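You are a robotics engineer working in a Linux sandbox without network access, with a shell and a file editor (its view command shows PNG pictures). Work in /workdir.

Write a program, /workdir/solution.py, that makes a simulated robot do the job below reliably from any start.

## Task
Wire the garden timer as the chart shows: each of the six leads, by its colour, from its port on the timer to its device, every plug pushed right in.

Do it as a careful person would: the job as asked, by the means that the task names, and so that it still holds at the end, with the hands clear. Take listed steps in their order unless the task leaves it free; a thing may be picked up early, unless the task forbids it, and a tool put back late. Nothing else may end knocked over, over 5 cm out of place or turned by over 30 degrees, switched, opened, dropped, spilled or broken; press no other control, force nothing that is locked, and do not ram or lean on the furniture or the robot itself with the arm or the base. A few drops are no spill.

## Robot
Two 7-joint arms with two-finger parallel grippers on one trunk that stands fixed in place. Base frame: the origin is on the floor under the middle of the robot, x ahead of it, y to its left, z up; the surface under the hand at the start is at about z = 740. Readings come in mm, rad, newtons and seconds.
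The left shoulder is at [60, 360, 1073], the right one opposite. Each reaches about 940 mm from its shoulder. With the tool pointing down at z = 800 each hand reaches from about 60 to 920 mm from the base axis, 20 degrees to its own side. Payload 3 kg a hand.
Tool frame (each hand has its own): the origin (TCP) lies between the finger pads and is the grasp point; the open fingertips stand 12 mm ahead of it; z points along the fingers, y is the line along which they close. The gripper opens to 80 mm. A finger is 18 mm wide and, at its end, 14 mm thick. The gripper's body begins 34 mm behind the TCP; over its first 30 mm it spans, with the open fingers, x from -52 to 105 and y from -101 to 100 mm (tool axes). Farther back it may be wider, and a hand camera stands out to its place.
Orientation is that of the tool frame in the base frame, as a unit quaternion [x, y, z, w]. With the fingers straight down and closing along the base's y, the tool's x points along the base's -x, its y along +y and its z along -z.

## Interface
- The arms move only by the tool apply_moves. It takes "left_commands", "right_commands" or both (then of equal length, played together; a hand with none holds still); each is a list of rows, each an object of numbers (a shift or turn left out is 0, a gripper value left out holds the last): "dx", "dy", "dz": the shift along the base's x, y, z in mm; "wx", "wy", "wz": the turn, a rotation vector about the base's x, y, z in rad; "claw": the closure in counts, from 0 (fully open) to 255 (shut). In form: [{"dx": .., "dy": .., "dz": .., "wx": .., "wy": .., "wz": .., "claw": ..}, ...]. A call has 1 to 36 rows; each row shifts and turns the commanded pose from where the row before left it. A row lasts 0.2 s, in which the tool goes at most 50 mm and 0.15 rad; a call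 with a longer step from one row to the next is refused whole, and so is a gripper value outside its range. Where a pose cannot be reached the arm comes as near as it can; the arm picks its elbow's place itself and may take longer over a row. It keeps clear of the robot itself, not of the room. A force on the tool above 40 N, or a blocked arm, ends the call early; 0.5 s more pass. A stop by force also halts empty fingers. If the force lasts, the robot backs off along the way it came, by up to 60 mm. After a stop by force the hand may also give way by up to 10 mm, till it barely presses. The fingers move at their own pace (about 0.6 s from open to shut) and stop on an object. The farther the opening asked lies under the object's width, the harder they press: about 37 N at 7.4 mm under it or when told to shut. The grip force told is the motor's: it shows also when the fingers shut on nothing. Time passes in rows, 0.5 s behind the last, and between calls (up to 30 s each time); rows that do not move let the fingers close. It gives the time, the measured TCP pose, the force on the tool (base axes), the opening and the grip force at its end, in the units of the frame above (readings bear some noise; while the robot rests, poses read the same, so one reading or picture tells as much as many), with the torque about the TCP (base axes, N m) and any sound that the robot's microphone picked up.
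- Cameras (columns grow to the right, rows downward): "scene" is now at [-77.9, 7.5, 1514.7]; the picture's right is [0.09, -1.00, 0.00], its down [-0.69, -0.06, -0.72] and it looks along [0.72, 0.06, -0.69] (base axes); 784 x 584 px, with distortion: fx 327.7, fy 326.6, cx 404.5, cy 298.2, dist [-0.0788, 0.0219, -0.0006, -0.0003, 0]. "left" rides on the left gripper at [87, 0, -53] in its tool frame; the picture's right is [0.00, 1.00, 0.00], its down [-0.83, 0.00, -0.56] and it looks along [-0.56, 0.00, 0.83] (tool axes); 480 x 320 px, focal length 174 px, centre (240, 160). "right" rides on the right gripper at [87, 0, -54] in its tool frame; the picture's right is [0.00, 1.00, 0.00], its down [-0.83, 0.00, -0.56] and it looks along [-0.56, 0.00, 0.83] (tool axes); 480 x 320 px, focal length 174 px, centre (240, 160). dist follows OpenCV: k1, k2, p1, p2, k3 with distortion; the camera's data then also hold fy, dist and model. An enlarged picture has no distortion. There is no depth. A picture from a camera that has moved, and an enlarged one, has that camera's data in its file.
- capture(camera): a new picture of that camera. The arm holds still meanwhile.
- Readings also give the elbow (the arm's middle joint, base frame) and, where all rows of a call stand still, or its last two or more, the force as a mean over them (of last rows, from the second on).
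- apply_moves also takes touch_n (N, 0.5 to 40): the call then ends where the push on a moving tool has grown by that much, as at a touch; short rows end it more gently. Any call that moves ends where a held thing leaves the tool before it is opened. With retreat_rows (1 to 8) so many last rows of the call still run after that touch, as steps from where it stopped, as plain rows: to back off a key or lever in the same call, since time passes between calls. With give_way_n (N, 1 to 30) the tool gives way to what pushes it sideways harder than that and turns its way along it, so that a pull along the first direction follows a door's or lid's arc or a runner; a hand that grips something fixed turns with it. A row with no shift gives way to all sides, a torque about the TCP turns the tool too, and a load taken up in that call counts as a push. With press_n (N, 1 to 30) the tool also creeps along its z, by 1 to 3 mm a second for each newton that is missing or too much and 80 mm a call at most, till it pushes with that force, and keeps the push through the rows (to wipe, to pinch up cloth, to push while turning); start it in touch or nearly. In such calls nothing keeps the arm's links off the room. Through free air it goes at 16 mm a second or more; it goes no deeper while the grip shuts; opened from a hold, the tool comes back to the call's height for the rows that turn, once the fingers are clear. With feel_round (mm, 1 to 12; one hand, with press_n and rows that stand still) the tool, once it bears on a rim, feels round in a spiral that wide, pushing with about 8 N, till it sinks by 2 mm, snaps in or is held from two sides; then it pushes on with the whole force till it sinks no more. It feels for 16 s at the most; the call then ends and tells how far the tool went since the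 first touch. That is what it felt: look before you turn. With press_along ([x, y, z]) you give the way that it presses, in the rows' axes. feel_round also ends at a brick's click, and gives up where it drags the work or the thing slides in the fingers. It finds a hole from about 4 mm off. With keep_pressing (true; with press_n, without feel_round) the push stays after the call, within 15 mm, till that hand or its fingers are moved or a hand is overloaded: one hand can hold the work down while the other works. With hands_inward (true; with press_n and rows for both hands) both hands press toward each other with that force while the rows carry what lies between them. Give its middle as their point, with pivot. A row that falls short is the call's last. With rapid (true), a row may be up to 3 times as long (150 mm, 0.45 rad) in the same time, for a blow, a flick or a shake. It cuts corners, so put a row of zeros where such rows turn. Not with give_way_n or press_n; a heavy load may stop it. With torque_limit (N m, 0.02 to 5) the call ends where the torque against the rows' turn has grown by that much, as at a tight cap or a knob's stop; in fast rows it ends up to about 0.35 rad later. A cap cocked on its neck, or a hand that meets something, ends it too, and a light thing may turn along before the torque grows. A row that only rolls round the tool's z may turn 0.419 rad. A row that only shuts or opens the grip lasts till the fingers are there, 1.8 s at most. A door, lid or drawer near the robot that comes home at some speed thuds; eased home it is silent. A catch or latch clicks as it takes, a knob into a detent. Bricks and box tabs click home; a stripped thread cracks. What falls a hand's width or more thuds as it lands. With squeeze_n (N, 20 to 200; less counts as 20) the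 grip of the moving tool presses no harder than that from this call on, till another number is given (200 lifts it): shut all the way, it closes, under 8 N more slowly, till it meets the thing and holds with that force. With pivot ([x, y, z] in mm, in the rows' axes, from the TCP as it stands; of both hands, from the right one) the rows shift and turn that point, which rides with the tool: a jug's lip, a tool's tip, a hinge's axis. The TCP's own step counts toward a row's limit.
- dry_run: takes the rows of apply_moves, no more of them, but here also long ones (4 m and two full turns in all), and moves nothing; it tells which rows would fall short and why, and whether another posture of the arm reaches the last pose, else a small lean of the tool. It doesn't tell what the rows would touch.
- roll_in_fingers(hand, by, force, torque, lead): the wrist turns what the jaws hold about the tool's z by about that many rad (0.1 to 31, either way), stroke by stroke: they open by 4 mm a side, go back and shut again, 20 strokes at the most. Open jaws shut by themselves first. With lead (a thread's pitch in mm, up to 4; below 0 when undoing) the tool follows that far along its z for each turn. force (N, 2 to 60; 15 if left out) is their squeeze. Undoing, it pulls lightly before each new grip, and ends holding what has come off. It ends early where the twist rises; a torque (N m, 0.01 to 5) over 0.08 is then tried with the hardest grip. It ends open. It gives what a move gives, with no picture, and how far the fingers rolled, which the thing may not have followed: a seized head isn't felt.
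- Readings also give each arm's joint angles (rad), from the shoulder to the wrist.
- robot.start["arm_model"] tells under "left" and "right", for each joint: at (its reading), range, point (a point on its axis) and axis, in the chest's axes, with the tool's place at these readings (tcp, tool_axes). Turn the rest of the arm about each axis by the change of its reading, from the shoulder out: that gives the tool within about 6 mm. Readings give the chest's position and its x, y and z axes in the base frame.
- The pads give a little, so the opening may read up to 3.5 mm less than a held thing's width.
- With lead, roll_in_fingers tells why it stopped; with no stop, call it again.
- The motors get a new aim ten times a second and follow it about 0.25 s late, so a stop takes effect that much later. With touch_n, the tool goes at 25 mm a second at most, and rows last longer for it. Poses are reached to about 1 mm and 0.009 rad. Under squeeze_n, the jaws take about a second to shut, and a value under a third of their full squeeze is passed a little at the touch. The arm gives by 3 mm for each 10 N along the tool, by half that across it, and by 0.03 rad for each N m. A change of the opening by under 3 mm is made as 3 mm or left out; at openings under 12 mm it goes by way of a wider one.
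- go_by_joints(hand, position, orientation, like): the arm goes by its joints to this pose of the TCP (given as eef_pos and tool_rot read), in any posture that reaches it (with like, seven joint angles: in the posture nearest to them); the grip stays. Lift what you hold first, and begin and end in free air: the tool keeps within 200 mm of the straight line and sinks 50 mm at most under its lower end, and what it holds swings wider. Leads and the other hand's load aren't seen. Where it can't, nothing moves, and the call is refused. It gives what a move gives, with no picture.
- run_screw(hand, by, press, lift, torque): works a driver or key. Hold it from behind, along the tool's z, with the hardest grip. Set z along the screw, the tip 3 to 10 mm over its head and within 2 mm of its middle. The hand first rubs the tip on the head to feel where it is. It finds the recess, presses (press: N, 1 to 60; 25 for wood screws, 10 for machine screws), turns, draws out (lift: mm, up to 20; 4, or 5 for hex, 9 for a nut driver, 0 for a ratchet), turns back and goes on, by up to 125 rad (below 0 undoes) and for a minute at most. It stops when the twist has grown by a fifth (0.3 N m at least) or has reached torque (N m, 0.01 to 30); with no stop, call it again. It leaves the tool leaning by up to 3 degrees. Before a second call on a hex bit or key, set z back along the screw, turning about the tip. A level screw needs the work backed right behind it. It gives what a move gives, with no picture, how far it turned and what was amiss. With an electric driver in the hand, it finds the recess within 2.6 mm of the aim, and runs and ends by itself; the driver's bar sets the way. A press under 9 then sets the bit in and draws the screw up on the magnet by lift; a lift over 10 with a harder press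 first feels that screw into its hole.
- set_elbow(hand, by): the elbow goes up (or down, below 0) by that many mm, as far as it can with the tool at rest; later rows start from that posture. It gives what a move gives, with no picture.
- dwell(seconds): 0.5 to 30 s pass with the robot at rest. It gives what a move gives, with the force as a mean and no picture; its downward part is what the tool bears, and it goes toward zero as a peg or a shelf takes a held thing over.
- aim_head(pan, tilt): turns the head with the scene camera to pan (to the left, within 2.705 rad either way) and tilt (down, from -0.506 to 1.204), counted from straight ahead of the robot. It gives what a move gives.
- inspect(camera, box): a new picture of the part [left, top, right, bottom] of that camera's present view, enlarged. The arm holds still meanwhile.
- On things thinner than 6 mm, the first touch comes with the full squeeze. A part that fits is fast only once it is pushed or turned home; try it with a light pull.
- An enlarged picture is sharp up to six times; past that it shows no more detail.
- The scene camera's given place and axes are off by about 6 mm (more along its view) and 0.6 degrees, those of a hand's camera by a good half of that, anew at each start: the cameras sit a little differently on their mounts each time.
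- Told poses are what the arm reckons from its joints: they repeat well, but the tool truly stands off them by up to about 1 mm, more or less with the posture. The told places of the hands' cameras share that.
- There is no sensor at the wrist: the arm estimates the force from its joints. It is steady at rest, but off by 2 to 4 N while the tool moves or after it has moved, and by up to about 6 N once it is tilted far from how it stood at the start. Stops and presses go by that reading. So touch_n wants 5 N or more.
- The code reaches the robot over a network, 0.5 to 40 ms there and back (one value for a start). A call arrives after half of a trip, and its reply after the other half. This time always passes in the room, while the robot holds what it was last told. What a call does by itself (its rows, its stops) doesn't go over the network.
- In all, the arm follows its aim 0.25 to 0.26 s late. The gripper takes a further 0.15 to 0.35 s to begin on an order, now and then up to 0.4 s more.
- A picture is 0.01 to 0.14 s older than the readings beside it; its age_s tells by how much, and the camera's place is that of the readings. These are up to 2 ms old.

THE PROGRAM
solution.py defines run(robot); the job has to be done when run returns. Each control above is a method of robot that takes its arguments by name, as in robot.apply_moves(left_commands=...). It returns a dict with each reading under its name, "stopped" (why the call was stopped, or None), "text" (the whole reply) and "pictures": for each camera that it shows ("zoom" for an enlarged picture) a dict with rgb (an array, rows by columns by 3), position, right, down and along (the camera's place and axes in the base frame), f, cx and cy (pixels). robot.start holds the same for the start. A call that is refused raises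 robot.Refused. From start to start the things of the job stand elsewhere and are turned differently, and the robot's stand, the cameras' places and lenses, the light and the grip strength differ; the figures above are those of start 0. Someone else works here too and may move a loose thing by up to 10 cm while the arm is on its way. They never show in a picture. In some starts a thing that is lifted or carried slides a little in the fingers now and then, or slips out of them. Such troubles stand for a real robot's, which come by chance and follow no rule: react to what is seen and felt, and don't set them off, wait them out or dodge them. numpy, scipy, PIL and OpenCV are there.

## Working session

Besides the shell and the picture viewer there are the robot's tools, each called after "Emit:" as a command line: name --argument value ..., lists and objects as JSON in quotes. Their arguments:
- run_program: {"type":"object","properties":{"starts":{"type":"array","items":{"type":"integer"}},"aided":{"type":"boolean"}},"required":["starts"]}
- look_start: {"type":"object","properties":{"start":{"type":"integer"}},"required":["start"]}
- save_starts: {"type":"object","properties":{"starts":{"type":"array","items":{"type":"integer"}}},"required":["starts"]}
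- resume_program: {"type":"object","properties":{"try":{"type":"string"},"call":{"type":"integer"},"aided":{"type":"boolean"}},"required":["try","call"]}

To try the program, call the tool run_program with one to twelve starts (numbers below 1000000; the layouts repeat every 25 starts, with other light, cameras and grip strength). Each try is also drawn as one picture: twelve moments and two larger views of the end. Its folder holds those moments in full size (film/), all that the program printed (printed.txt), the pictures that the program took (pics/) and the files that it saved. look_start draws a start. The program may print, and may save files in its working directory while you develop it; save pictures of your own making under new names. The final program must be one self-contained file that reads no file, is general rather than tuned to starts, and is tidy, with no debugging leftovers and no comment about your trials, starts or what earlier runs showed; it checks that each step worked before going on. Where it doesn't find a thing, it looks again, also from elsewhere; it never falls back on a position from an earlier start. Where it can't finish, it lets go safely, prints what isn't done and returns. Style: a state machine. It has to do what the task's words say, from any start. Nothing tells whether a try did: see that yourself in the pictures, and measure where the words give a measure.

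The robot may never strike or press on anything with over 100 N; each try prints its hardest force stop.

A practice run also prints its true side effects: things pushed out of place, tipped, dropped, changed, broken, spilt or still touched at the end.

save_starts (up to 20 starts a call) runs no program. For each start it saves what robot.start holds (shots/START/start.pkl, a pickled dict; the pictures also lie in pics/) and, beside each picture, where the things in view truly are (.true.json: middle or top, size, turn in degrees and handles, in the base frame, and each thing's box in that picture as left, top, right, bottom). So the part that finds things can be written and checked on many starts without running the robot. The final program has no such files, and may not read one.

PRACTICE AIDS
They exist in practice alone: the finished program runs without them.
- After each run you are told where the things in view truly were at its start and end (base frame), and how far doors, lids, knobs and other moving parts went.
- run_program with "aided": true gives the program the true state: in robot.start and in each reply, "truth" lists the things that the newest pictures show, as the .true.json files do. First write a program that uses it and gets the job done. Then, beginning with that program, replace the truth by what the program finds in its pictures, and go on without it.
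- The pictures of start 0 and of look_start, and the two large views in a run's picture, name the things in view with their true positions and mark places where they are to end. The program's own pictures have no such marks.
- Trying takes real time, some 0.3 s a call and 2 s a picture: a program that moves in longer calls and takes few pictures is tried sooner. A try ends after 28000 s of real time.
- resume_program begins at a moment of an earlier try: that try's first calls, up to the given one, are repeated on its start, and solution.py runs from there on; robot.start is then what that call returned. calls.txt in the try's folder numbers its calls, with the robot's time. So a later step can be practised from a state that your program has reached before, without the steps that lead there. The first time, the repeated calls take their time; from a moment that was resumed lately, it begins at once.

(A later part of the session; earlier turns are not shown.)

View /workdir/dev/v/a.png

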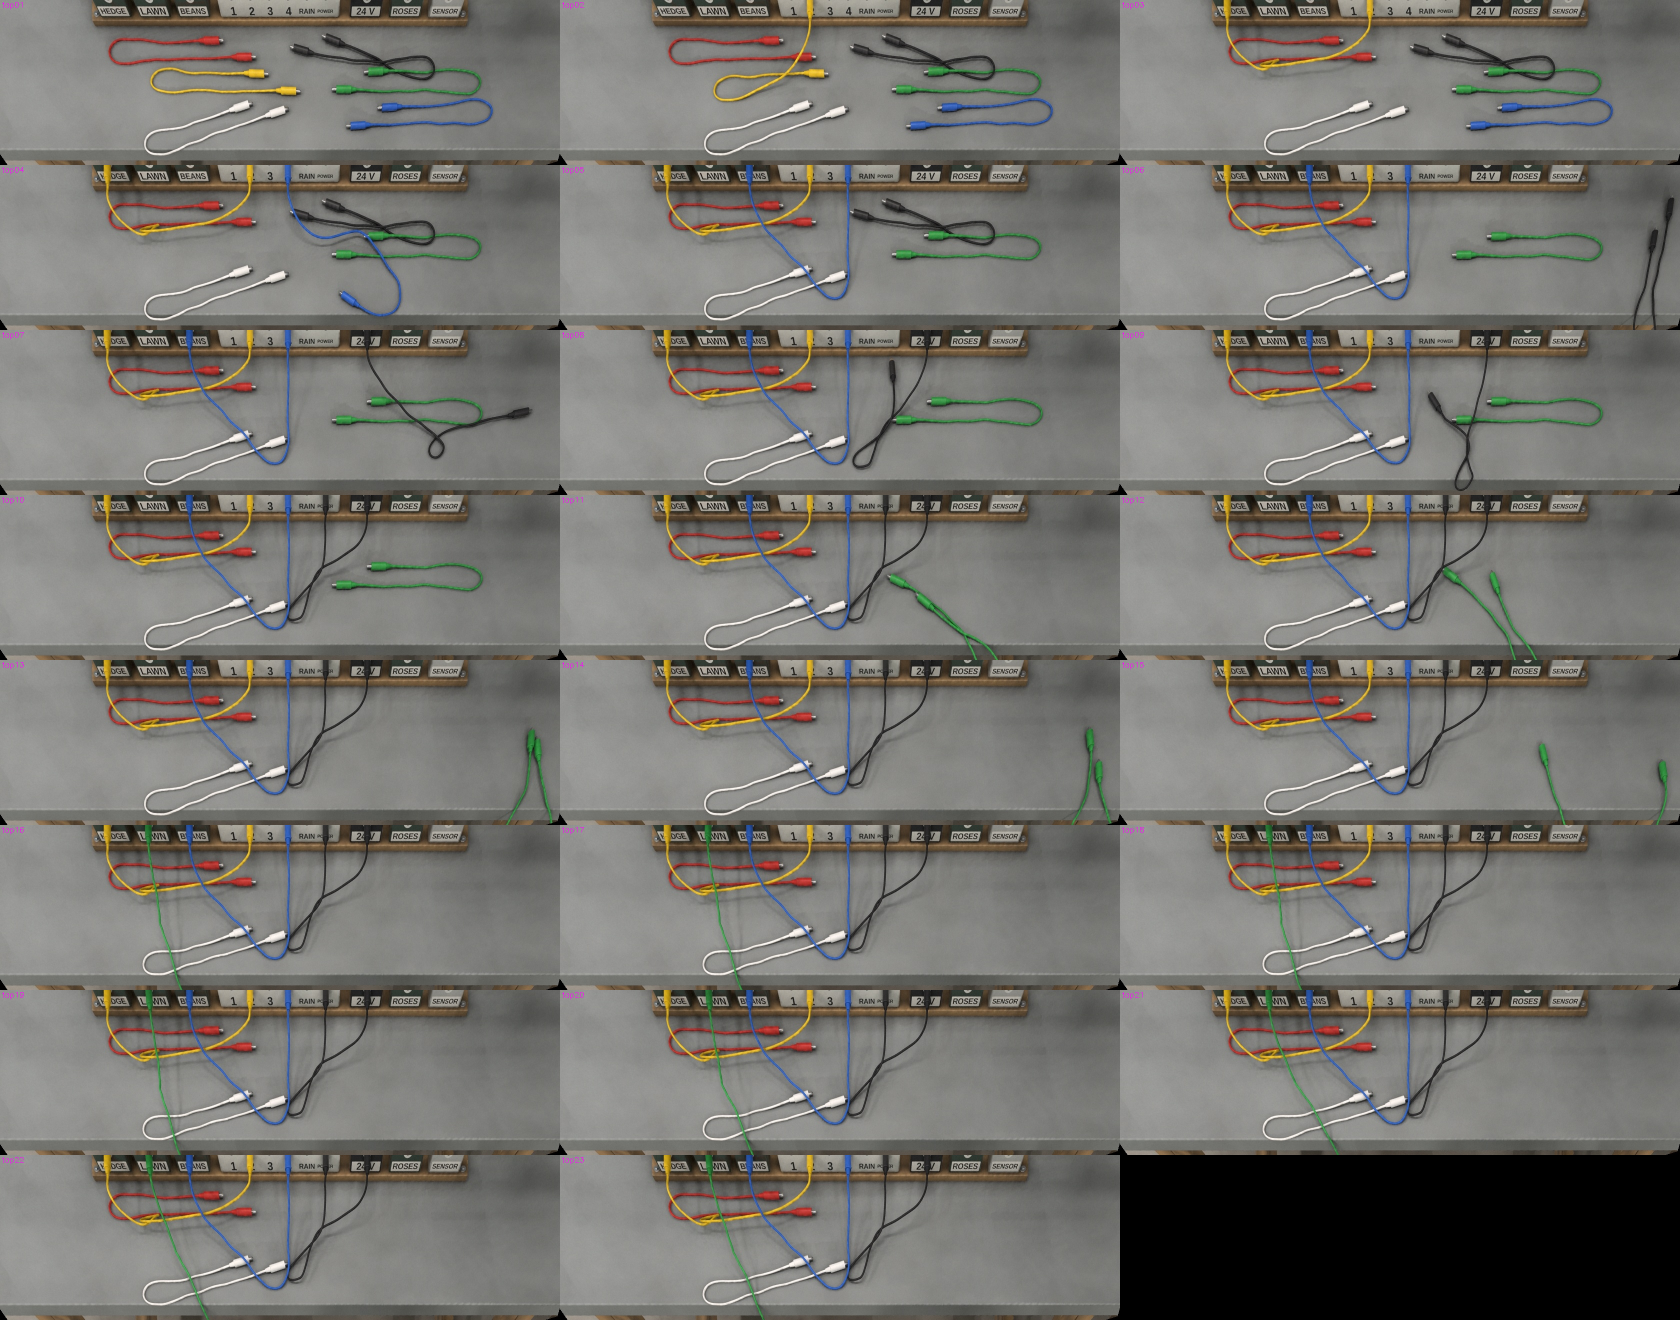

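```bash
cd /workdir/dev; wc -l p1.py p2.py p3.py p4.py hook.py; cat p1.py
```

```text
  341 p1.py
  347 p2.py
  224 p3.py
  445 p4.py
  117 hook.py
 1474 total
"""Wire the garden timer: plug both ends of the six leads into the sockets that the chart names.

All work is done in the board's frame: its origin lies on the table under the middle of the
timer's front, x points into the sockets, y runs along them to the left, z is up. Units: mm, degrees.
"""
import contextlib
import itertools
from collections import Counter, namedtuple

import cv2
import numpy as np
from scipy.optimize import least_squares
from scipy.spatial.transform import Rotation

# The board: each socket's place along its front, and the chart.
SOCKETS = {'HEDGE': 325, 'LAWN': 247, 'BEANS': 169, 'ZONE 1': 90, 'ZONE 2': 54, 'ZONE 3': 18,
           'ZONE 4': -18, 'RAIN': -54, 'POWER': -90, '24 V': -169, 'ROSES': -247, 'SENSOR': -325}
CHART = {'green': ('ZONE 1', 'LAWN'), 'yellow': ('ZONE 2', 'HEDGE'), 'red': ('ZONE 3', 'ROSES'),
         'blue': ('ZONE 4', 'BEANS'), 'white': ('RAIN', 'SENSOR'), 'black': ('POWER', '24 V')}
COLOURS = list(CHART)
COLOUR_OF = {socket: colour for colour, pair in CHART.items() for socket in pair}
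SOCKET_Z = 48.0
HOLES = np.array([[0.0, y, SOCKET_Z] for y in SOCKETS.values()])

# A plug, measured along its axis from the middle of its body.
RADIUS, HALF_BODY, PIN_END, TAIL_END = 6.0, 15.5, 24.0, -26.0
CABLE_LENGTH = 460.0

# The robot.
TABLE_Z = 740.0
SIDE = {'left': 1, 'right': -1}
OTHER = {'left': 'right', 'right': 'left'}
SHOULDER = np.array([60.0, 360.0, 1073.0])
PARK = np.array([450.0, 470.0, 1000.0])
ELBOW_OUT = [-0.5, 0.55, 0.8, 1.56, -0.35, 1.3, 0.3]  # joint angles that keep an arm out of the head's view
TOOL_DOWN = np.diag([-1.0, 1.0, -1.0])
ROW_MM, ROW_RAD, MAX_ROWS = 45.0, 0.14, 36
STIFFNESS = 3.3  # N for each mm that the arm gives


class Setback(Exception):
    """A step did not work; the text says what was seen or felt."""


# ---------------------------------------------------------------- geometry

def unit(v):
    return v / np.linalg.norm(v)


def wrap(angle):
    return (angle + 180.0) % 360.0 - 180.0


def bearing(way):
    return np.degrees(np.arctan2(way[1], way[0]))


def direction(heading, pitch=0.0):
    heading, pitch = np.radians(heading), np.radians(pitch)
    return np.array([np.cos(heading) * np.cos(pitch), np.sin(heading) * np.cos(pitch), np.sin(pitch)])


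def tool_axes(yaw, tilt=0.0, roll=0.0):
    """Fingers down and the camera behind; tilt points the fingers ahead, roll to the left."""
    return Rotation.from_euler('ZXY', np.transpose([yaw, roll, -tilt]), degrees=True).as_matrix() @ TOOL_DOWN


def pose(point, yaw=0.0, tilt=0.0, roll=0.0):
    return np.array([*point, yaw, tilt, roll], float)


def shifted(target, by):
    return target + [*by, 0, 0, 0]


def raised(target, by):
    return shifted(target, (0, 0, by))


def box_corners(xs, ys, zs):
    return np.array(list(itertools.product(xs, ys, zs)), float)


def disc(radius):
    return cv2.getStructuringElement(cv2.MORPH_ELLIPSE, (2 * radius + 1, 2 * radius + 1))


class Frame:
    """A frame that stands upright in the base frame."""

    def __init__(self, origin=(0.0, 0.0, TABLE_Z), yaw=0.0):
        self.origin, self.yaw = np.array(origin, float), yaw
        self.axes = Rotation.from_euler('z', yaw, degrees=True).as_matrix()

    def from_base(self, points):
        return (points - self.origin) @ self.axes

    def to_base(self, points):
        return points @ self.axes.T + self.origin


class View:
    """A picture with its camera's place in a frame; fix corrects the mount and the focal length."""

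    def __init__(self, picture, frame, fix):
        told = np.column_stack([picture['right'], picture['down'], picture['along']])
        self.picture, self.rgb = picture, picture['rgb']
        self.position = frame.from_base(picture['position'] + told @ fix[:3])
        self.axes = frame.axes.T @ told @ Rotation.from_rotvec(fix[3:6]).as_matrix()
        self.f = picture['f'] * (1 + fix[6])
        self.centre = np.array([picture['cx'], picture['cy']]) - 0.5
        self.size = np.array(self.rgb.shape[1::-1])

    def depth(self, points):
        return (points - self.position) @ self.axes[:, 2]

    def project(self, points):
        local = (points - self.position) @ self.axes
        return self.centre + self.f * local[..., :2] / np.maximum(local[..., 2:], 1.0)

    def sample(self, points, image=None):
        """The picture's values at a grid of points, and which of the points it shows."""
        uv = np.clip(self.project(points), -10, 5000).astype(np.float32)
        shown = np.all((uv >= 0) & (uv <= self.size - 1), axis=-1)
        image = self.rgb if image is None else image
        return cv2.remap(image, uv, None, cv2.INTER_LINEAR, borderMode=cv2.BORDER_REPLICATE), shown


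def plane(xs, ys, zs):
    """A grid of points; one of the three coordinates is a single number."""
    return np.stack(np.meshgrid(xs, ys, zs, indexing='ij'), axis=-1).squeeze().astype(np.float32)


# ---------------------------------------------------------------- the robot

class Rig:
    """Moves, readings and pictures, all in the present frame."""

    def __init__(self, robot):
        self.robot, self.reading, self.frame = robot, robot.start, Frame()
        self.fix = {camera: np.zeros(7) for camera in ('scene', *SIDE)}
        self.yaw = dict.fromkeys(SIDE, 0.0)
        self.lens = dict(robot.start['pictures'])
        self.mount = {}
        for hand in SIDE:
            view = self.view(hand, self.lens[hand])
            tcp, axes = self.tool(hand)
            self.mount[hand] = (view.position - tcp) @ axes, axes.T @ view.axes

    def tool(self, hand):
        axes = self.frame.axes.T @ Rotation.from_quat(self.reading[hand + '_tool_rot']).as_matrix()
        return self.frame.from_base(np.array(self.reading[hand + '_eef_pos'])), axes

    def pose(self, hand):
        tcp, axes = self.tool(hand)
        yaw, roll, lean = Rotation.from_matrix(axes @ TOOL_DOWN).as_euler('ZXY', degrees=True)
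        return pose(tcp, self.yaw[hand] + wrap(yaw - self.yaw[hand]), -lean, roll)

    def force(self, hand):
        return np.array(self.reading[hand + '_contact_force']) @ self.frame.axes

    def gap(self, hand):
        return self.reading[hand + '_finger_gap']

    def shoulder(self, hand):
        return self.frame.from_base(SHOULDER * [1, SIDE[hand], 1])

    def parked(self, hand):
        return pose(self.frame.from_base(PARK * [1, SIDE[hand], 1]))

    def row(self, shift=(0, 0, 0), turn=(0, 0, 0)):
        values = np.concatenate([self.frame.axes @ shift, self.frame.axes @ turn])
        return dict(zip(('dx', 'dy', 'dz', 'wx', 'wy', 'wz'), map(float, values)))

    def rows_through(self, hand, targets, step):
        rows, last = [], self.pose(hand)
        for target in targets:
            change = target - last
            count = max(np.linalg.norm(change[:3]) / step, np.radians(np.abs(change[3:]).sum()) / ROW_RAD)
            count = max(1, int(np.ceil(count)))
            for stage in np.linspace(last, target, count + 1)[1:]:
                turn = Rotation.from_matrix(tool_axes(*stage[3:]) @ tool_axes(*last[3:]).T).as_rotvec()
                rows.append(self.row(stage[:3] - last[:3], turn))
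                last = stage
        return rows

    def play(self, rows, **options):
        """Plays the rows of one or both hands; tells why the arms stopped early, if they did."""
        length = max(map(len, rows.values()))
        rows = {hand: own + [self.row()] * (length - len(own)) for hand, own in rows.items()}
        for first in range(0, length, MAX_ROWS):
            part = {hand + '_commands': own[first:first + MAX_ROWS] for hand, own in rows.items()}
            self.reading = self.robot.apply_moves(**part, **options)
            for hand in rows:
                turned = sum(row['wz'] for row in part[hand + '_commands'])
                self.yaw[hand] += np.degrees(turned) / 2
                self.yaw[hand] = self.pose(hand)[3]
            if self.reading['stopped']:
                break
        return self.reading['stopped']

    def move(self, hand, *targets, gap=None, step=ROW_MM, **options):
        """Takes one hand through the poses, with the fingers going to the gap if one is given."""
        rows = self.rows_through(hand, targets, step) + [self.row()]
        if gap is not None:
            rows[0]['claw'] = claw_for(gap)
        return self.play({hand: rows}, **options)

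    def move_both(self, ways, gap=None):
        rows = {hand: self.rows_through(hand, way, ROW_MM) + [self.row()] for hand, way in ways.items()}
        if gap is not None:
            for own in rows.values():
                own[0]['claw'] = claw_for(gap)
        if self.play(rows):
            raise Setback('an arm was stopped on its way: ' + self.reading['stopped'])

    def shift(self, hand, by, step, rest=1, **options):
        """Moves the commanded place, which under load differs from the measured one."""
        count = max(1, int(np.ceil(np.linalg.norm(by) / step)))
        return self.play({hand: [self.row(np.array(by) / count)] * count + [self.row()] * rest}, **options)

    def miss(self, hand, target):
        """How far the hand is from a pose; a degree counts like a millimetre."""
        return np.linalg.norm(self.pose(hand) - target)

    def spread_elbow(self, hand):
        if SIDE[hand] * self.reading[hand + '_elbow'][1] < SHOULDER[1] - 20:
            place, turn = ([float(part) for part in self.reading[hand + name]] for name in ('_eef_pos', '_tool_rot'))
            with contextlib.suppress(self.robot.Refused):
                self.reading = self.robot.go_by_joints(hand=hand, position=place, orientation=turn, like=ELBOW_OUT)

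    def set_gap(self, hand, gap):
        self.play({hand: [dict(self.row(), claw=claw_for(gap))]})

    def view(self, camera, picture):
        return View(picture, self.frame, self.fix[camera])

    def aim_head(self, pan, tilt):
        self.reading = self.robot.aim_head(pan=float(pan), tilt=float(tilt))
        self.lens['scene'] = self.robot.capture(camera='scene')['pictures']['scene']

    def look(self, camera, points):
        """An enlarged picture of the part of the camera's view that holds these points."""
        lens = self.view(camera, self.lens[camera])
        if camera in SIDE:
            tcp, axes = self.tool(camera)
            lens.position, lens.axes = tcp + axes @ self.mount[camera][0], axes @ self.mount[camera][1]
        rays = (lens.project(np.array(points, float)) - lens.centre) / lens.f
        k1, k2 = self.lens[camera].get('dist', (0, 0))[:2]
        spread = np.minimum((rays ** 2).sum(axis=1, keepdims=True), 2.0)
        uv = np.clip(lens.centre + lens.f * rays * (1 + k1 * spread + k2 * spread ** 2), 0, lens.size)
        size = lens.size * np.clip((np.ptp(uv, axis=0) / lens.size).max(), 1 / 6, 1)
        corner = np.clip((uv.min(axis=0) + uv.max(axis=0) - size) / 2, 0, lens.size - size)
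        box = [int(round(v)) for v in (*corner, *(corner + size))]
        return self.view(camera, self.robot.inspect(camera=camera, box=box)['pictures']['zoom'])


def claw_for(gap):
    return int(round(255 * (1 - gap / 80.0)))


# ---------------------------------------------------------------- finding the board

def dark_dots(view, xs, ys):
    """Places at the sockets' height where the picture shows a small dark dot on a light ground."""
    grid = plane(xs, ys, SOCKET_Z)
    rgb, shown = view.sample(grid)
    grey = cv2.GaussianBlur(rgb.astype(np.float32).mean(axis=2), (0, 0), 1.0)
    ring = np.zeros((15, 15), np.uint8)
    cv2.ellipse(ring, (7, 7), (6, 7), 0, 0, 360, 1)
    contrast = 1 - grey / (cv2.erode(grey, ring) + 1)
    peaks = (contrast > 0.3) & (contrast == cv2.dilate(contrast, disc(4))) & shown
    return grid[peaks][:, :2]


def match_board(dots):
    """The board's frame, from the row of dots that is spaced like its sockets; None if there is none."""
    best, best_count = None, 8
    span = SOCKETS['ZONE 1'] - SOCKETS['POWER']
    for left, right in itertools.permutations(dots, 2):
        along = (left - right) / span
        if abs(np.linalg.norm(along) - 1) < 0.04 and along[1] > 0.8:
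            expected = (left + right) / 2 + HOLES[:, 1:2] * along
            count = (np.linalg.norm(expected[:, None] - dots, axis=2).min(axis=1) < 5).sum()
            if count > best_count:
                best_count = count
                best = Frame([*(left + right) / 2, TABLE_Z], np.degrees(np.arctan2(-along[0], along[1])))
    return best


def find_holes(view, doubt):
    """The pixels of the sockets that a view shows; doubt is how far off they may be, sideways and in height."""
    pitch, rim = 0.25, 24
    radii = np.hypot(*np.mgrid[-rim:rim + 1, -rim:rim + 1]) * pitch
    dot, within = np.clip(radii - 2.7, 0, 1).astype(np.float32), (radii < 6).astype(np.float32)
    ys, zs = (np.arange(-reach / pitch - rim, reach / pitch + rim + 1) * pitch for reach in doubt)
    grey = view.rgb.astype(np.float32).mean(axis=2)
    likeness = {}
    for index, hole in enumerate(HOLES):
        patch, shown = view.sample(hole + plane(0, ys, zs), grey)
        if shown.mean() > 0.4 and view.f / view.depth(hole) > 1.0:
            match = np.nan_to_num(cv2.matchTemplate(patch, dot, cv2.TM_CCOEFF_NORMED, mask=within), posinf=0)
            whole = cv2.erode(shown.astype(np.uint8), np.ones(dot.shape, np.uint8))[rim:-rim, rim:-rim]
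            likeness[index] = np.clip(match, 0, 1) * whole
    if not likeness:
        return []
    ys, zs = ys[rim:-rim], zs[rim:-rim]
    votes = sum(cv2.dilate(match, disc(10)) ** 6 for match in likeness.values())
    common = np.unravel_index(cv2.GaussianBlur(votes, (0, 0), 4).argmax(), votes.shape)
    near = np.hypot(ys[:, None] - ys[common[0]], zs - zs[common[1]]) < 5
    found = []
    for index, match in likeness.items():
        row, column = np.unravel_index((match * near).argmax(), match.shape)
        if match[row, column] > 0.88:
            found.append((index, view.project(HOLES[index] + [0, ys[row], zs[column]])))
    return found


def adjust(rig, sightings):
    """Fits the board's place and all cameras' errors to the sightings; gives the typical miss in mm."""
    cameras = list(rig.fix)
    spread = np.concatenate([[6, 6, 12, .012, .012, .012, .01] if c == 'scene' else [4, 4, 6, .006, .006, .006, .01]
                             for c in cameras])

    def unpack(values):
        return Frame(values[:3], values[3]), dict(zip(cameras, (values[4:] * spread).reshape(-1, 7)))

    def misses(values):
        frame, fix = unpack(values)
        parts = []
        for camera, picture, found in sightings:
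            view, holes = View(picture, frame, fix[camera]), HOLES[[index for index, _ in found]]
            parts.append(((view.project(holes) - [uv for _, uv in found]) * view.depth(holes)[:, None] / view.f).ravel())
        return np.concatenate(parts)

    first = np.concatenate([rig.frame.origin, [rig.frame.yaw], np.zeros(len(spread))])
    fit = least_squares(lambda v: np.concatenate([misses(v) / 0.5, v[4:], [v[2] - TABLE_Z]]), first,
                        loss='soft_l1', x_scale='jac')
    rig.frame, rig.fix = unpack(fit.x)
    return np.median(np.abs(misses(fit.x)))
```

```bash
cd /workdir/dev; cat p2.py
```

```text
# ---------------------------------------------------------------- seeing the leads

Plug = namedtuple('Plug', 'colour centre heading pitch score')
TableTop = namedtuple('TableTop', 'front left right')
HUES = {'red': (335, 18), 'yellow': (36, 72), 'green': (85, 175), 'blue': (190, 260)}
UNSEEN, OFF_TABLE = 255, 128


def bit(colour):
    return 1 << COLOURS.index(colour)


GREYS = bit('black') | bit('white')  # these tell only against the table


def finger_solids(gap):
    """The corners of the convex parts of both fingers, in the tool's frame."""
    tip = box_corners((-9, 9), (gap / 2, gap / 2 + 14), (-6, 12))
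    arm = np.vstack([box_corners((-9, 9), (gap / 2 + 8, gap / 2 + 14), (-6,)),
                     box_corners((-11, 11), (gap / 2 + 10, gap / 2 + 26), (-22, -36))])
    return [solid * [1, side, 1] for solid in (tip, arm) for side in (1, -1)]


def hand_mask(view, tcp, axes, gap, margin):
    """Where a hand camera's picture shows the hand itself."""
    mask = np.zeros(view.rgb.shape[:2], np.uint8)
    for solid in finger_solids(gap) + [box_corners((-52, 22), (-100, 100), (-34, -50))]:
        outline = cv2.convexHull(np.clip(view.project(tcp + solid @ axes.T), -4000, 4000).astype(np.int32))
        cv2.fillConvexPoly(mask, outline, 1)
    return cv2.dilate(mask, disc(max(1, int(margin * view.f / view.depth(tcp))))) > 0


def table_points(view):
    """The point of the table's plane behind each pixel."""
    uv = np.stack(np.meshgrid(*map(np.arange, view.size)), axis=-1)
    rays = (np.dstack([(uv - view.centre) / view.f, np.ones(uv.shape[:2])]) @ view.axes.T).astype(np.float32)
    return view.position + rays * (view.position[2] / np.maximum(-rays[..., 2:], 0.02))


def ground_colour(rgb, on_table, sigma):
    """The bare table's colour at each pixel, with its soft shadows."""
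    size = rgb.shape[1::-1]
    small_size = (size[0] // 4, size[1] // 4)
    small = cv2.resize(rgb, small_size, interpolation=cv2.INTER_AREA)
    usable = cv2.resize(on_table.astype(np.float32), small_size, interpolation=cv2.INTER_AREA) > 0.99
    overall = np.median(small[usable] if usable.sum() > 50 else small.reshape(-1, 3), axis=0)
    ground = np.broadcast_to(overall, small.shape)
    for width, band in ((2.5, 0.35), (1.4, 0.22), (1.0, 0.16), (1.0, 0.13)):
        ratio = np.log(small / ground)
        weight = (usable & (np.abs(ratio.mean(axis=2)) < band) & (np.ptp(ratio, axis=2) < 0.16)).astype(np.float32)
        spread = min(width * sigma / 4, 25)
        total = cv2.GaussianBlur(small * weight[..., None], (0, 0), spread) + 0.01 * ground
        ground = total / (cv2.GaussianBlur(weight, (0, 0), spread)[..., None] + 0.01)
    return cv2.resize(ground.astype(np.float32), size, interpolation=cv2.INTER_LINEAR)


class Sight:
    """A view sorted pixel by pixel: a bit for each lead's colour, and one where the table isn't behind."""

    def __init__(self, view, top, hand=None):
        self.view = view
        self.hand = np.zeros(view.rgb.shape[:2], bool) if hand is None else hand_mask(view, *hand, margin=1.2)
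        points = table_points(view)
        x, y = points[..., 0], points[..., 1]
        on_table = (x > top.front + 2) & ((x < -13) | (np.abs(y) > 400) & (x < 40)) & (y > top.right + 4) & (y < top.left - 4)
        on_table &= ~self.hand
        middle = points[tuple(view.size[::-1] // 2)]
        self.scale = view.f / min(np.linalg.norm(middle - view.position), 2.5 * view.position[2])
        rgb = cv2.GaussianBlur(view.rgb.astype(np.float32), (0, 0), 0.7) + 4
        self.ratio = rgb / ground_colour(rgb, on_table, 11 * self.scale)
        hue, saturation, value = cv2.split(cv2.cvtColor(self.ratio, cv2.COLOR_RGB2HSV))
        self.light = self.ratio.mean(axis=2)
        vivid = (saturation > 0.36) & (value > 0.5)
        self.masks = {colour: vivid & ((hue - low) % 360 < (high - low) % 360) for colour, (low, high) in HUES.items()}
        self.masks['white'] = (saturation < 0.2) & (self.light > 1.2)
        self.masks['black'] = (saturation < 0.36) & (value < 0.57)
        bits = sum(mask.astype(np.uint8) * np.uint8(bit(colour)) for colour, mask in self.masks.items())
        wide = widened(bits, max(1, round(0.6 * self.scale))) | widened(bits & np.uint8(GREYS), round(1 + 0.8 * self.scale))
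        both = np.array([bits, wide], np.uint8)
        both = np.where(on_table, both, both & ~np.uint8(GREYS) | np.uint8(OFF_TABLE))
        self.exact, self.bits = np.where(self.hand, np.uint8(UNSEEN), both)
        self.soft = {}

    def likeness(self, colour):
        if colour not in self.soft:
            mask = self.masks[colour].astype(np.float32)
            if colour in ('black', 'white'):
                mask[self.hand] = 0.5 if colour == 'black' else mask[self.hand]
            self.soft[colour] = cv2.GaussianBlur(mask, (0, 0), max(0.8, 0.45 * self.scale))
        return self.soft[colour]


def widened(bits, radius):
    return sum(cv2.dilate(bits & np.uint8(bit(colour)), disc(radius)) for colour in COLOURS)


def bulky(layer):
    """Where a layer of the map is as wide as a plug."""
    return cv2.morphologyEx(np.minimum(layer, 1), cv2.MORPH_OPEN, disc(5))


def plug_outline():
    """Points on a plug's outline: along the axis, across it, toward the eye; and the way out at each."""
    points = []
    for side in (1, -1):
        points += [(along, side * RADIUS, 0, 0, side, 0) for along in np.linspace(-14.5, 14, 8)]
        points += [(along, side * width, 0, 0, side, 0) for along, width in ((-20, 3.6), (-23, 3.3), (-25.5, 3.05))]
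        points += [(along, side * 2.0, 0, 0, side, 0) for along in (-30, -34)]
        for end, angles in ((1, (8, 22, 36, 50, 64)), (-1, (48, 58, 68))):
            for across, up in zip(np.sin(np.radians(angles)), np.cos(np.radians(angles))):
                points.append((end * HALF_BODY, side * RADIUS * across, RADIUS * up, end, side * across * 0.5, up * 0.5))
    return np.array(points)


OUTLINE = plug_outline()
REAR_OUTLINE = OUTLINE[(OUTLINE[:, 0] < -9) & (OUTLINE[:, 0] > -31)]


def outline_scores(sights, colour, poses, band, outline=OUTLINE):
    """How well plugs at these poses (x, y, z, heading, pitch) fill the colour's outline in the sights."""
    centre, axis = poses[:, None, :3], direction(poses[:, 3], poses[:, 4]).T[:, None]
    scores, weights = np.zeros(len(poses)), np.zeros(len(poses))
    for sight in sights:
        eye = sight.view.position - centre
        ahead = (eye * axis).sum(axis=2, keepdims=True)
        toward = eye - ahead * axis
        toward = toward / np.linalg.norm(toward, axis=2, keepdims=True)
        across = np.cross(axis, toward)
        bulge = toward * np.sign(outline[:, 3:4]) * np.sign(outline[:, :1] - ahead)
        rim = centre + outline[:, :1] * axis + outline[:, 1:2] * across + outline[:, 2:3] * bulge
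        out = outline[:, 3:4] * axis + outline[:, 4:5] * across + outline[:, 5:] * bulge
        inner, shown = sight.view.sample(rim - min(band, 2.0) * out, sight.likeness(colour))
        outer, also = sight.view.sample(rim + band * out, sight.likeness(colour))
        seen = shown & also
        scores += ((inner - outer) * seen).sum(axis=1)
        weights += np.maximum(seen.sum(axis=1), 0.8 * len(outline) * (seen[:1].mean() > 0.3))
    return scores / np.maximum(weights, 1)


def fit_plug(sights, guess, spread, bands=(2.5, 1.2)):
    """The plug near the guess; spread is the doubt along, across, up, in heading and in pitch."""
    axes = Frame(yaw=guess.heading).axes
    first = np.array([*guess.centre, guess.heading, guess.pitch])
    spread, rng = np.array(spread, float), np.random.default_rng(0)

    def poses(steps):
        shifts = steps * spread
        return first + np.column_stack([shifts[:, :3] @ axes.T, shifts[:, 3:]])

    mean, cloud = np.zeros(5), np.eye(5)
    for band in bands:
        for _ in range(5):
            steps = mean + np.vstack([np.zeros(5), rng.normal(size=(300, 5)) @ np.linalg.cholesky(cloud).T])
            merit = outline_scores(sights, guess.colour, poses(steps), band) - 0.012 * (steps ** 2).sum(axis=1)
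            best = steps[np.argsort(-merit)[:24]]
            cloud = (best - mean).T @ (best - mean) / len(best) + 1e-4 * np.eye(5)
            mean = best.mean(axis=0)
    found = poses(mean[None])
    score = outline_scores(sights, guess.colour, found, 2.0)[0]
    return Plug(guess.colour, np.maximum(found[0, :3], (-np.inf, -np.inf, RADIUS)), wrap(found[0, 3]), found[0, 4], score)


def seen_in_socket(sights, colour, y):
    """How clearly the sights show a plug of this colour in the socket at y, and how far it stands out."""
    outs = np.arange(-5.0, 11.1, 0.25)
    poses = np.array([[-HALF_BODY - out, y + side, SOCKET_Z, 0, 0] for out in outs for side in (-1, -0.5, 0, 0.5, 1)])
    scores = outline_scores(sights, colour, poses, 1.5, REAR_OUTLINE).reshape(len(outs), -1).max(axis=1)
    return scores.max(), np.average(outs, weights=np.maximum(scores - scores.max() + 0.08, 0))


class TableMap:
    """What lies before the board, level by level: the cells that the cameras agree to see in a lead's colour."""
    LEVELS = np.array([2.0, 6.0, 10.0, 14.0, 18.0, 23.0, 28.0, 33.0, 38.0, 43.0, 48.0, 53.0])

    def __init__(self, sights, low, high):
        self.sights, self.low = sights, np.array(low, float)
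        self.shape = tuple(np.round(np.subtract(high, low)).astype(int))
        eyes = {}
        for sight in sights:
            first = next(other for other in sights if np.linalg.norm(other.view.position - sight.view.position) < 5)
            eyes.setdefault(first, []).append(sight)
        self.pictures = [np.bitwise_and.reduce([self.slice(sight.view, sight.exact, 4.0) for sight in eye])
                         for eye in eyes.values()]
        self.layers, self.solid = np.zeros((2, len(self.LEVELS), *self.shape), np.uint8)
        for index, level in enumerate(self.LEVELS):
            slices = np.array([np.bitwise_and.reduce([self.slice(sight.view, sight.bits, level) for sight in eye])
                               for eye in eyes.values()])
            self.layers[index] = self.solid[index] = self.agreed(slices, level)
            if index >= 2:
                lying = np.array([self.lying_behind(eye[0].view.position, level) for eye in eyes.values()])
                self.solid[index] &= np.bitwise_or.reduce(np.where(slices == UNSEEN, 0, slices) & ~lying)
        shaded = cv2.dilate(np.bitwise_or.reduce(self.solid[:3]) & ~np.uint8(bit('black')), disc(4)) > 0
        self.solid[:2, shaded] &= ~np.uint8(bit('black'))
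        self.solid[2] |= self.solid[1] * bulky(self.solid[1])

    @staticmethod
    def agreed(slices, level):
        """A cell has a colour if two eyes see that there and none sees past the cell."""
        layer = np.zeros(slices.shape[1:], np.uint8)
        for colour in COLOURS:
            blind = (slices & OFF_TABLE > 0) if bit(colour) & GREYS else (slices == UNSEEN)
            seen = (slices & bit(colour) > 0) & ~blind
            needed = np.clip((~blind).sum(axis=0), 1 if level < 8 else 2, 2)
            covered = blind | (slices & ~np.uint8(OFF_TABLE) > 0)
            layer[(seen.sum(axis=0) >= needed) & covered.all(axis=0)] |= bit(colour)
        return layer

    def lying_behind(self, eye, level):
        """The leads on the table that an eye sees through each cell of a level: they explain its colour there."""
        behind = np.zeros(self.shape, np.uint8)
        for low, layer in zip(self.LEVELS, (*self.layers[:2], self.layers[2] * bulky(self.layers[2]))[:2 + (level > 10)]):
            stretch = (eye[2] - low) / (eye[2] - level)
            warp = np.column_stack([stretch * np.eye(2), ((eye[:2] - self.low) * (1 - stretch))[::-1]])
            behind |= cv2.warpAffine(layer, warp, self.shape[::-1], flags=cv2.INTER_NEAREST | cv2.WARP_INVERSE_MAP)
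        return widened(behind, 2)

    def slice(self, view, bits, level):
        lens = np.array([[view.f, 0, view.centre[0]], [0, view.f, view.centre[1]], [0, 0, 1]])
        onto = np.column_stack([[0, 1, 0], [1, 0, 0], np.append(self.low, level) - view.position])
        return cv2.warpPerspective(bits, lens @ view.axes.T @ onto, self.shape[::-1],
                                   flags=cv2.INTER_NEAREST | cv2.WARP_INVERSE_MAP, borderValue=UNSEEN)

    def at(self, image, points, outside=0):
        cells = np.round(points[..., :2] - self.low).astype(int)
        inside = np.all((cells >= 0) & (cells < self.shape), axis=-1)
        cells = np.clip(cells, 0, np.array(self.shape) - 1)
        return np.where(inside, image[..., cells[..., 0], cells[..., 1]], outside)

    def cells(self, colour):
        return np.any(self.solid & bit(colour), axis=0)

    def lying_on(self, colour):
        """The leads that lie across this one: they cut its picture into pieces."""
        around = cv2.dilate(self.cells(colour).astype(np.uint8), disc(4)) > 0
        votes = Counter()
        for bits in self.pictures:
            own = cv2.morphologyEx(np.uint8(around & (bits & bit(colour) > 0)), cv2.MORPH_OPEN, np.ones((2, 2)))
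            _, pieces, stats, _ = cv2.connectedComponentsWithStats(own)
            pieces = np.where(stats[pieces, cv2.CC_STAT_AREA] > 40, pieces, 0).astype(np.uint16)
            first, last = cv2.erode(pieces - 1, disc(7)) + 1, cv2.dilate(pieces, disc(7))
            count, gaps = cv2.connectedComponents(np.uint8(first != last))
            across = set()
            for gap in range(1, count):
                filling = bits[(gaps == gap) & (pieces == 0) & (bits != UNSEEN)]
                area, other = max((np.count_nonzero(filling & bit(other)), other) for other in COLOURS if other != colour)
                if area > 0.25 * len(filling):
                    across.add(other)
            votes.update(across)
        return votes

    def plugs(self, colour, most):
        """The loose plugs of one colour, the clearest first."""
        seeds = []
        for level, layer in zip(self.LEVELS[1:9], self.layers[1:9]):
            bulk = cv2.GaussianBlur((layer & bit(colour) > 0).astype(np.float32), (0, 0), 5)
            peaks = (bulk > 0.58) & (bulk == cv2.dilate(bulk, disc(6)))
            seeds += [(bulk[tuple(cell)] - level / 150, np.append(self.low + cell, level)) for cell in np.argwhere(peaks)]
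        places = []
        for _, point in sorted(seeds, key=lambda seed: -seed[0]):
            if len(places) < 8 and all(np.linalg.norm(point - place) > 16 for place in places):
                places.append(point)
        found = []
        for plug in sorted((self.plug_near(colour, place) for place in places), key=lambda plug: -plug.score):
            if plug.score > 0.5 and not any(overlap(plug, other) for other in found):
                found.append(plug._replace(centre=np.append(plug.centre[:2], RADIUS), pitch=0.0) if plug.centre[2] < 8.5 else plug)
        return found[:most]

    def plug_near(self, colour, point):
        sights = [sight for sight in self.sights if sight.view.sample(point[None, None])[1].all()]
        poses = np.array([[*point + along * direction(heading), heading, 0]
                          for heading in range(0, 360, 10) for along in range(-12, 13, 4)])
        best = poses[outline_scores(sights, colour, poses, 3.0).argmax()]
        return fit_plug(sights, Plug(colour, best[:3], best[3], 0.0, 0.0), (3, 2.5, 2, 7, 3 if point[2] < 12 else 10))

    def trace(self, colour, start, heading):
        """Follows a cable from a point on; gives x, y and heading at every 5 mm of it."""
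        own = cv2.GaussianBlur(self.cells(colour).astype(np.float32), (0, 0), 1.5)
        crossed = np.any(self.solid, axis=0) & ~self.cells(colour)
        gain = own + 0.3 * crossed - 0.4
        turns = np.arange(-24.0, 25.0, 6.0)
        paths, merits = np.array([[[*start[:2], heading]]]), np.zeros(1)
        best, best_merit = paths[0], 0.0
        for _ in range(int(CABLE_LENGTH / 5) - 2):
            headings = (paths[:, -1, 2:] + turns).ravel()
            ends = np.repeat(paths[:, -1, :2], len(turns), axis=0) + 5 * direction(headings, 0 * headings).T[:, :2]
            merits = (merits[:, None] - (turns / 45) ** 2).ravel() + self.at(gain, ends, -0.4)
            order = np.argsort(-merits)
            _, distinct = np.unique(np.round(np.column_stack([ends / 2, headings / 10])[order]), axis=0, return_index=True)
            kept = order[np.sort(distinct)[:80]]
            steps = np.column_stack([ends, headings])[kept]
            paths, merits = np.concatenate([paths[kept // len(turns)], steps[:, None]], axis=1), merits[kept]
            if merits[0] > best_merit:
                best, best_merit = paths[0], merits[0]
            if merits[0] < best_merit - 3:
                break
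        return best

    def longest_stretch(self, colour):
        """A piece of a lead that is traced without a plug to begin from."""
        cells = np.argwhere(cv2.erode(self.cells(colour).astype(np.uint8), disc(1)))
        seeds = cells[len(cells) // 6::max(1, len(cells) // 3)] + self.low
        paths = [self.trace(colour, seed, heading) for seed in seeds for heading in range(0, 360, 45)]
        return max(paths, key=len, default=np.zeros((0, 3)))

    def height(self, colour, point):
        """The height of a lead where it passes over a point; None if it doesn't."""
        weights = (self.at(self.solid, np.append(point[:2], 0) + plane((-1, 0, 1), (-1, 0, 1), 0)) & bit(colour) > 0)
        weights = weights.sum(axis=(1, 2))
        if not weights.any():
            return None
        run = np.convolve(weights, [1, 1, 1], 'same').argmax()
        near = np.abs(np.arange(len(weights)) - run) <= 2
        return np.average(self.LEVELS[near], weights=weights[near])


def overlap(plug, other):
    offset = other.centre - plug.centre
    axis = direction(plug.heading, plug.pitch)
    return np.linalg.norm(offset - np.clip(offset @ axis, -28, 22) * axis) < 9


def first_edge(views, grid):
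    """The first row of a grid on the table at which the colour steps all along the row; None if there is none."""
    steps = []
    for view in views:
        rgb, shown = view.sample(grid)
        light = np.log(rgb.astype(np.float32) + 4)
        steps.append(np.where(shown[5:] & shown[:-5], np.abs(light[5:] - light[:-5]).mean(axis=2), 0))
    steps = np.percentile(np.max(steps, axis=0), 25, axis=1)
    if steps.max() < 0.07:
        return None
    first = np.argmax(steps > 0.07)
    return grid[first + steps[first:first + 6].argmax() + 2, 0]


def table_top(views):
    """Where the table ends before the board and on both sides of it."""
    front = first_edge(views, plane(np.arange(-150, -350, -1), np.arange(-450, 451, 3), 0))
    if front is None:
        raise Setback("the table's front edge isn't seen")
    left, right = (first_edge(views, plane(np.arange(front[0] + 10, -20, 2), side * np.arange(440, 760), 0).swapaxes(0, 1))
                   for side in (1, -1))
    if left is None or right is None:
        raise Setback("the table's ends aren't seen")
    return TableTop(float(front[0]), float(left[1]), float(right[1]))
```

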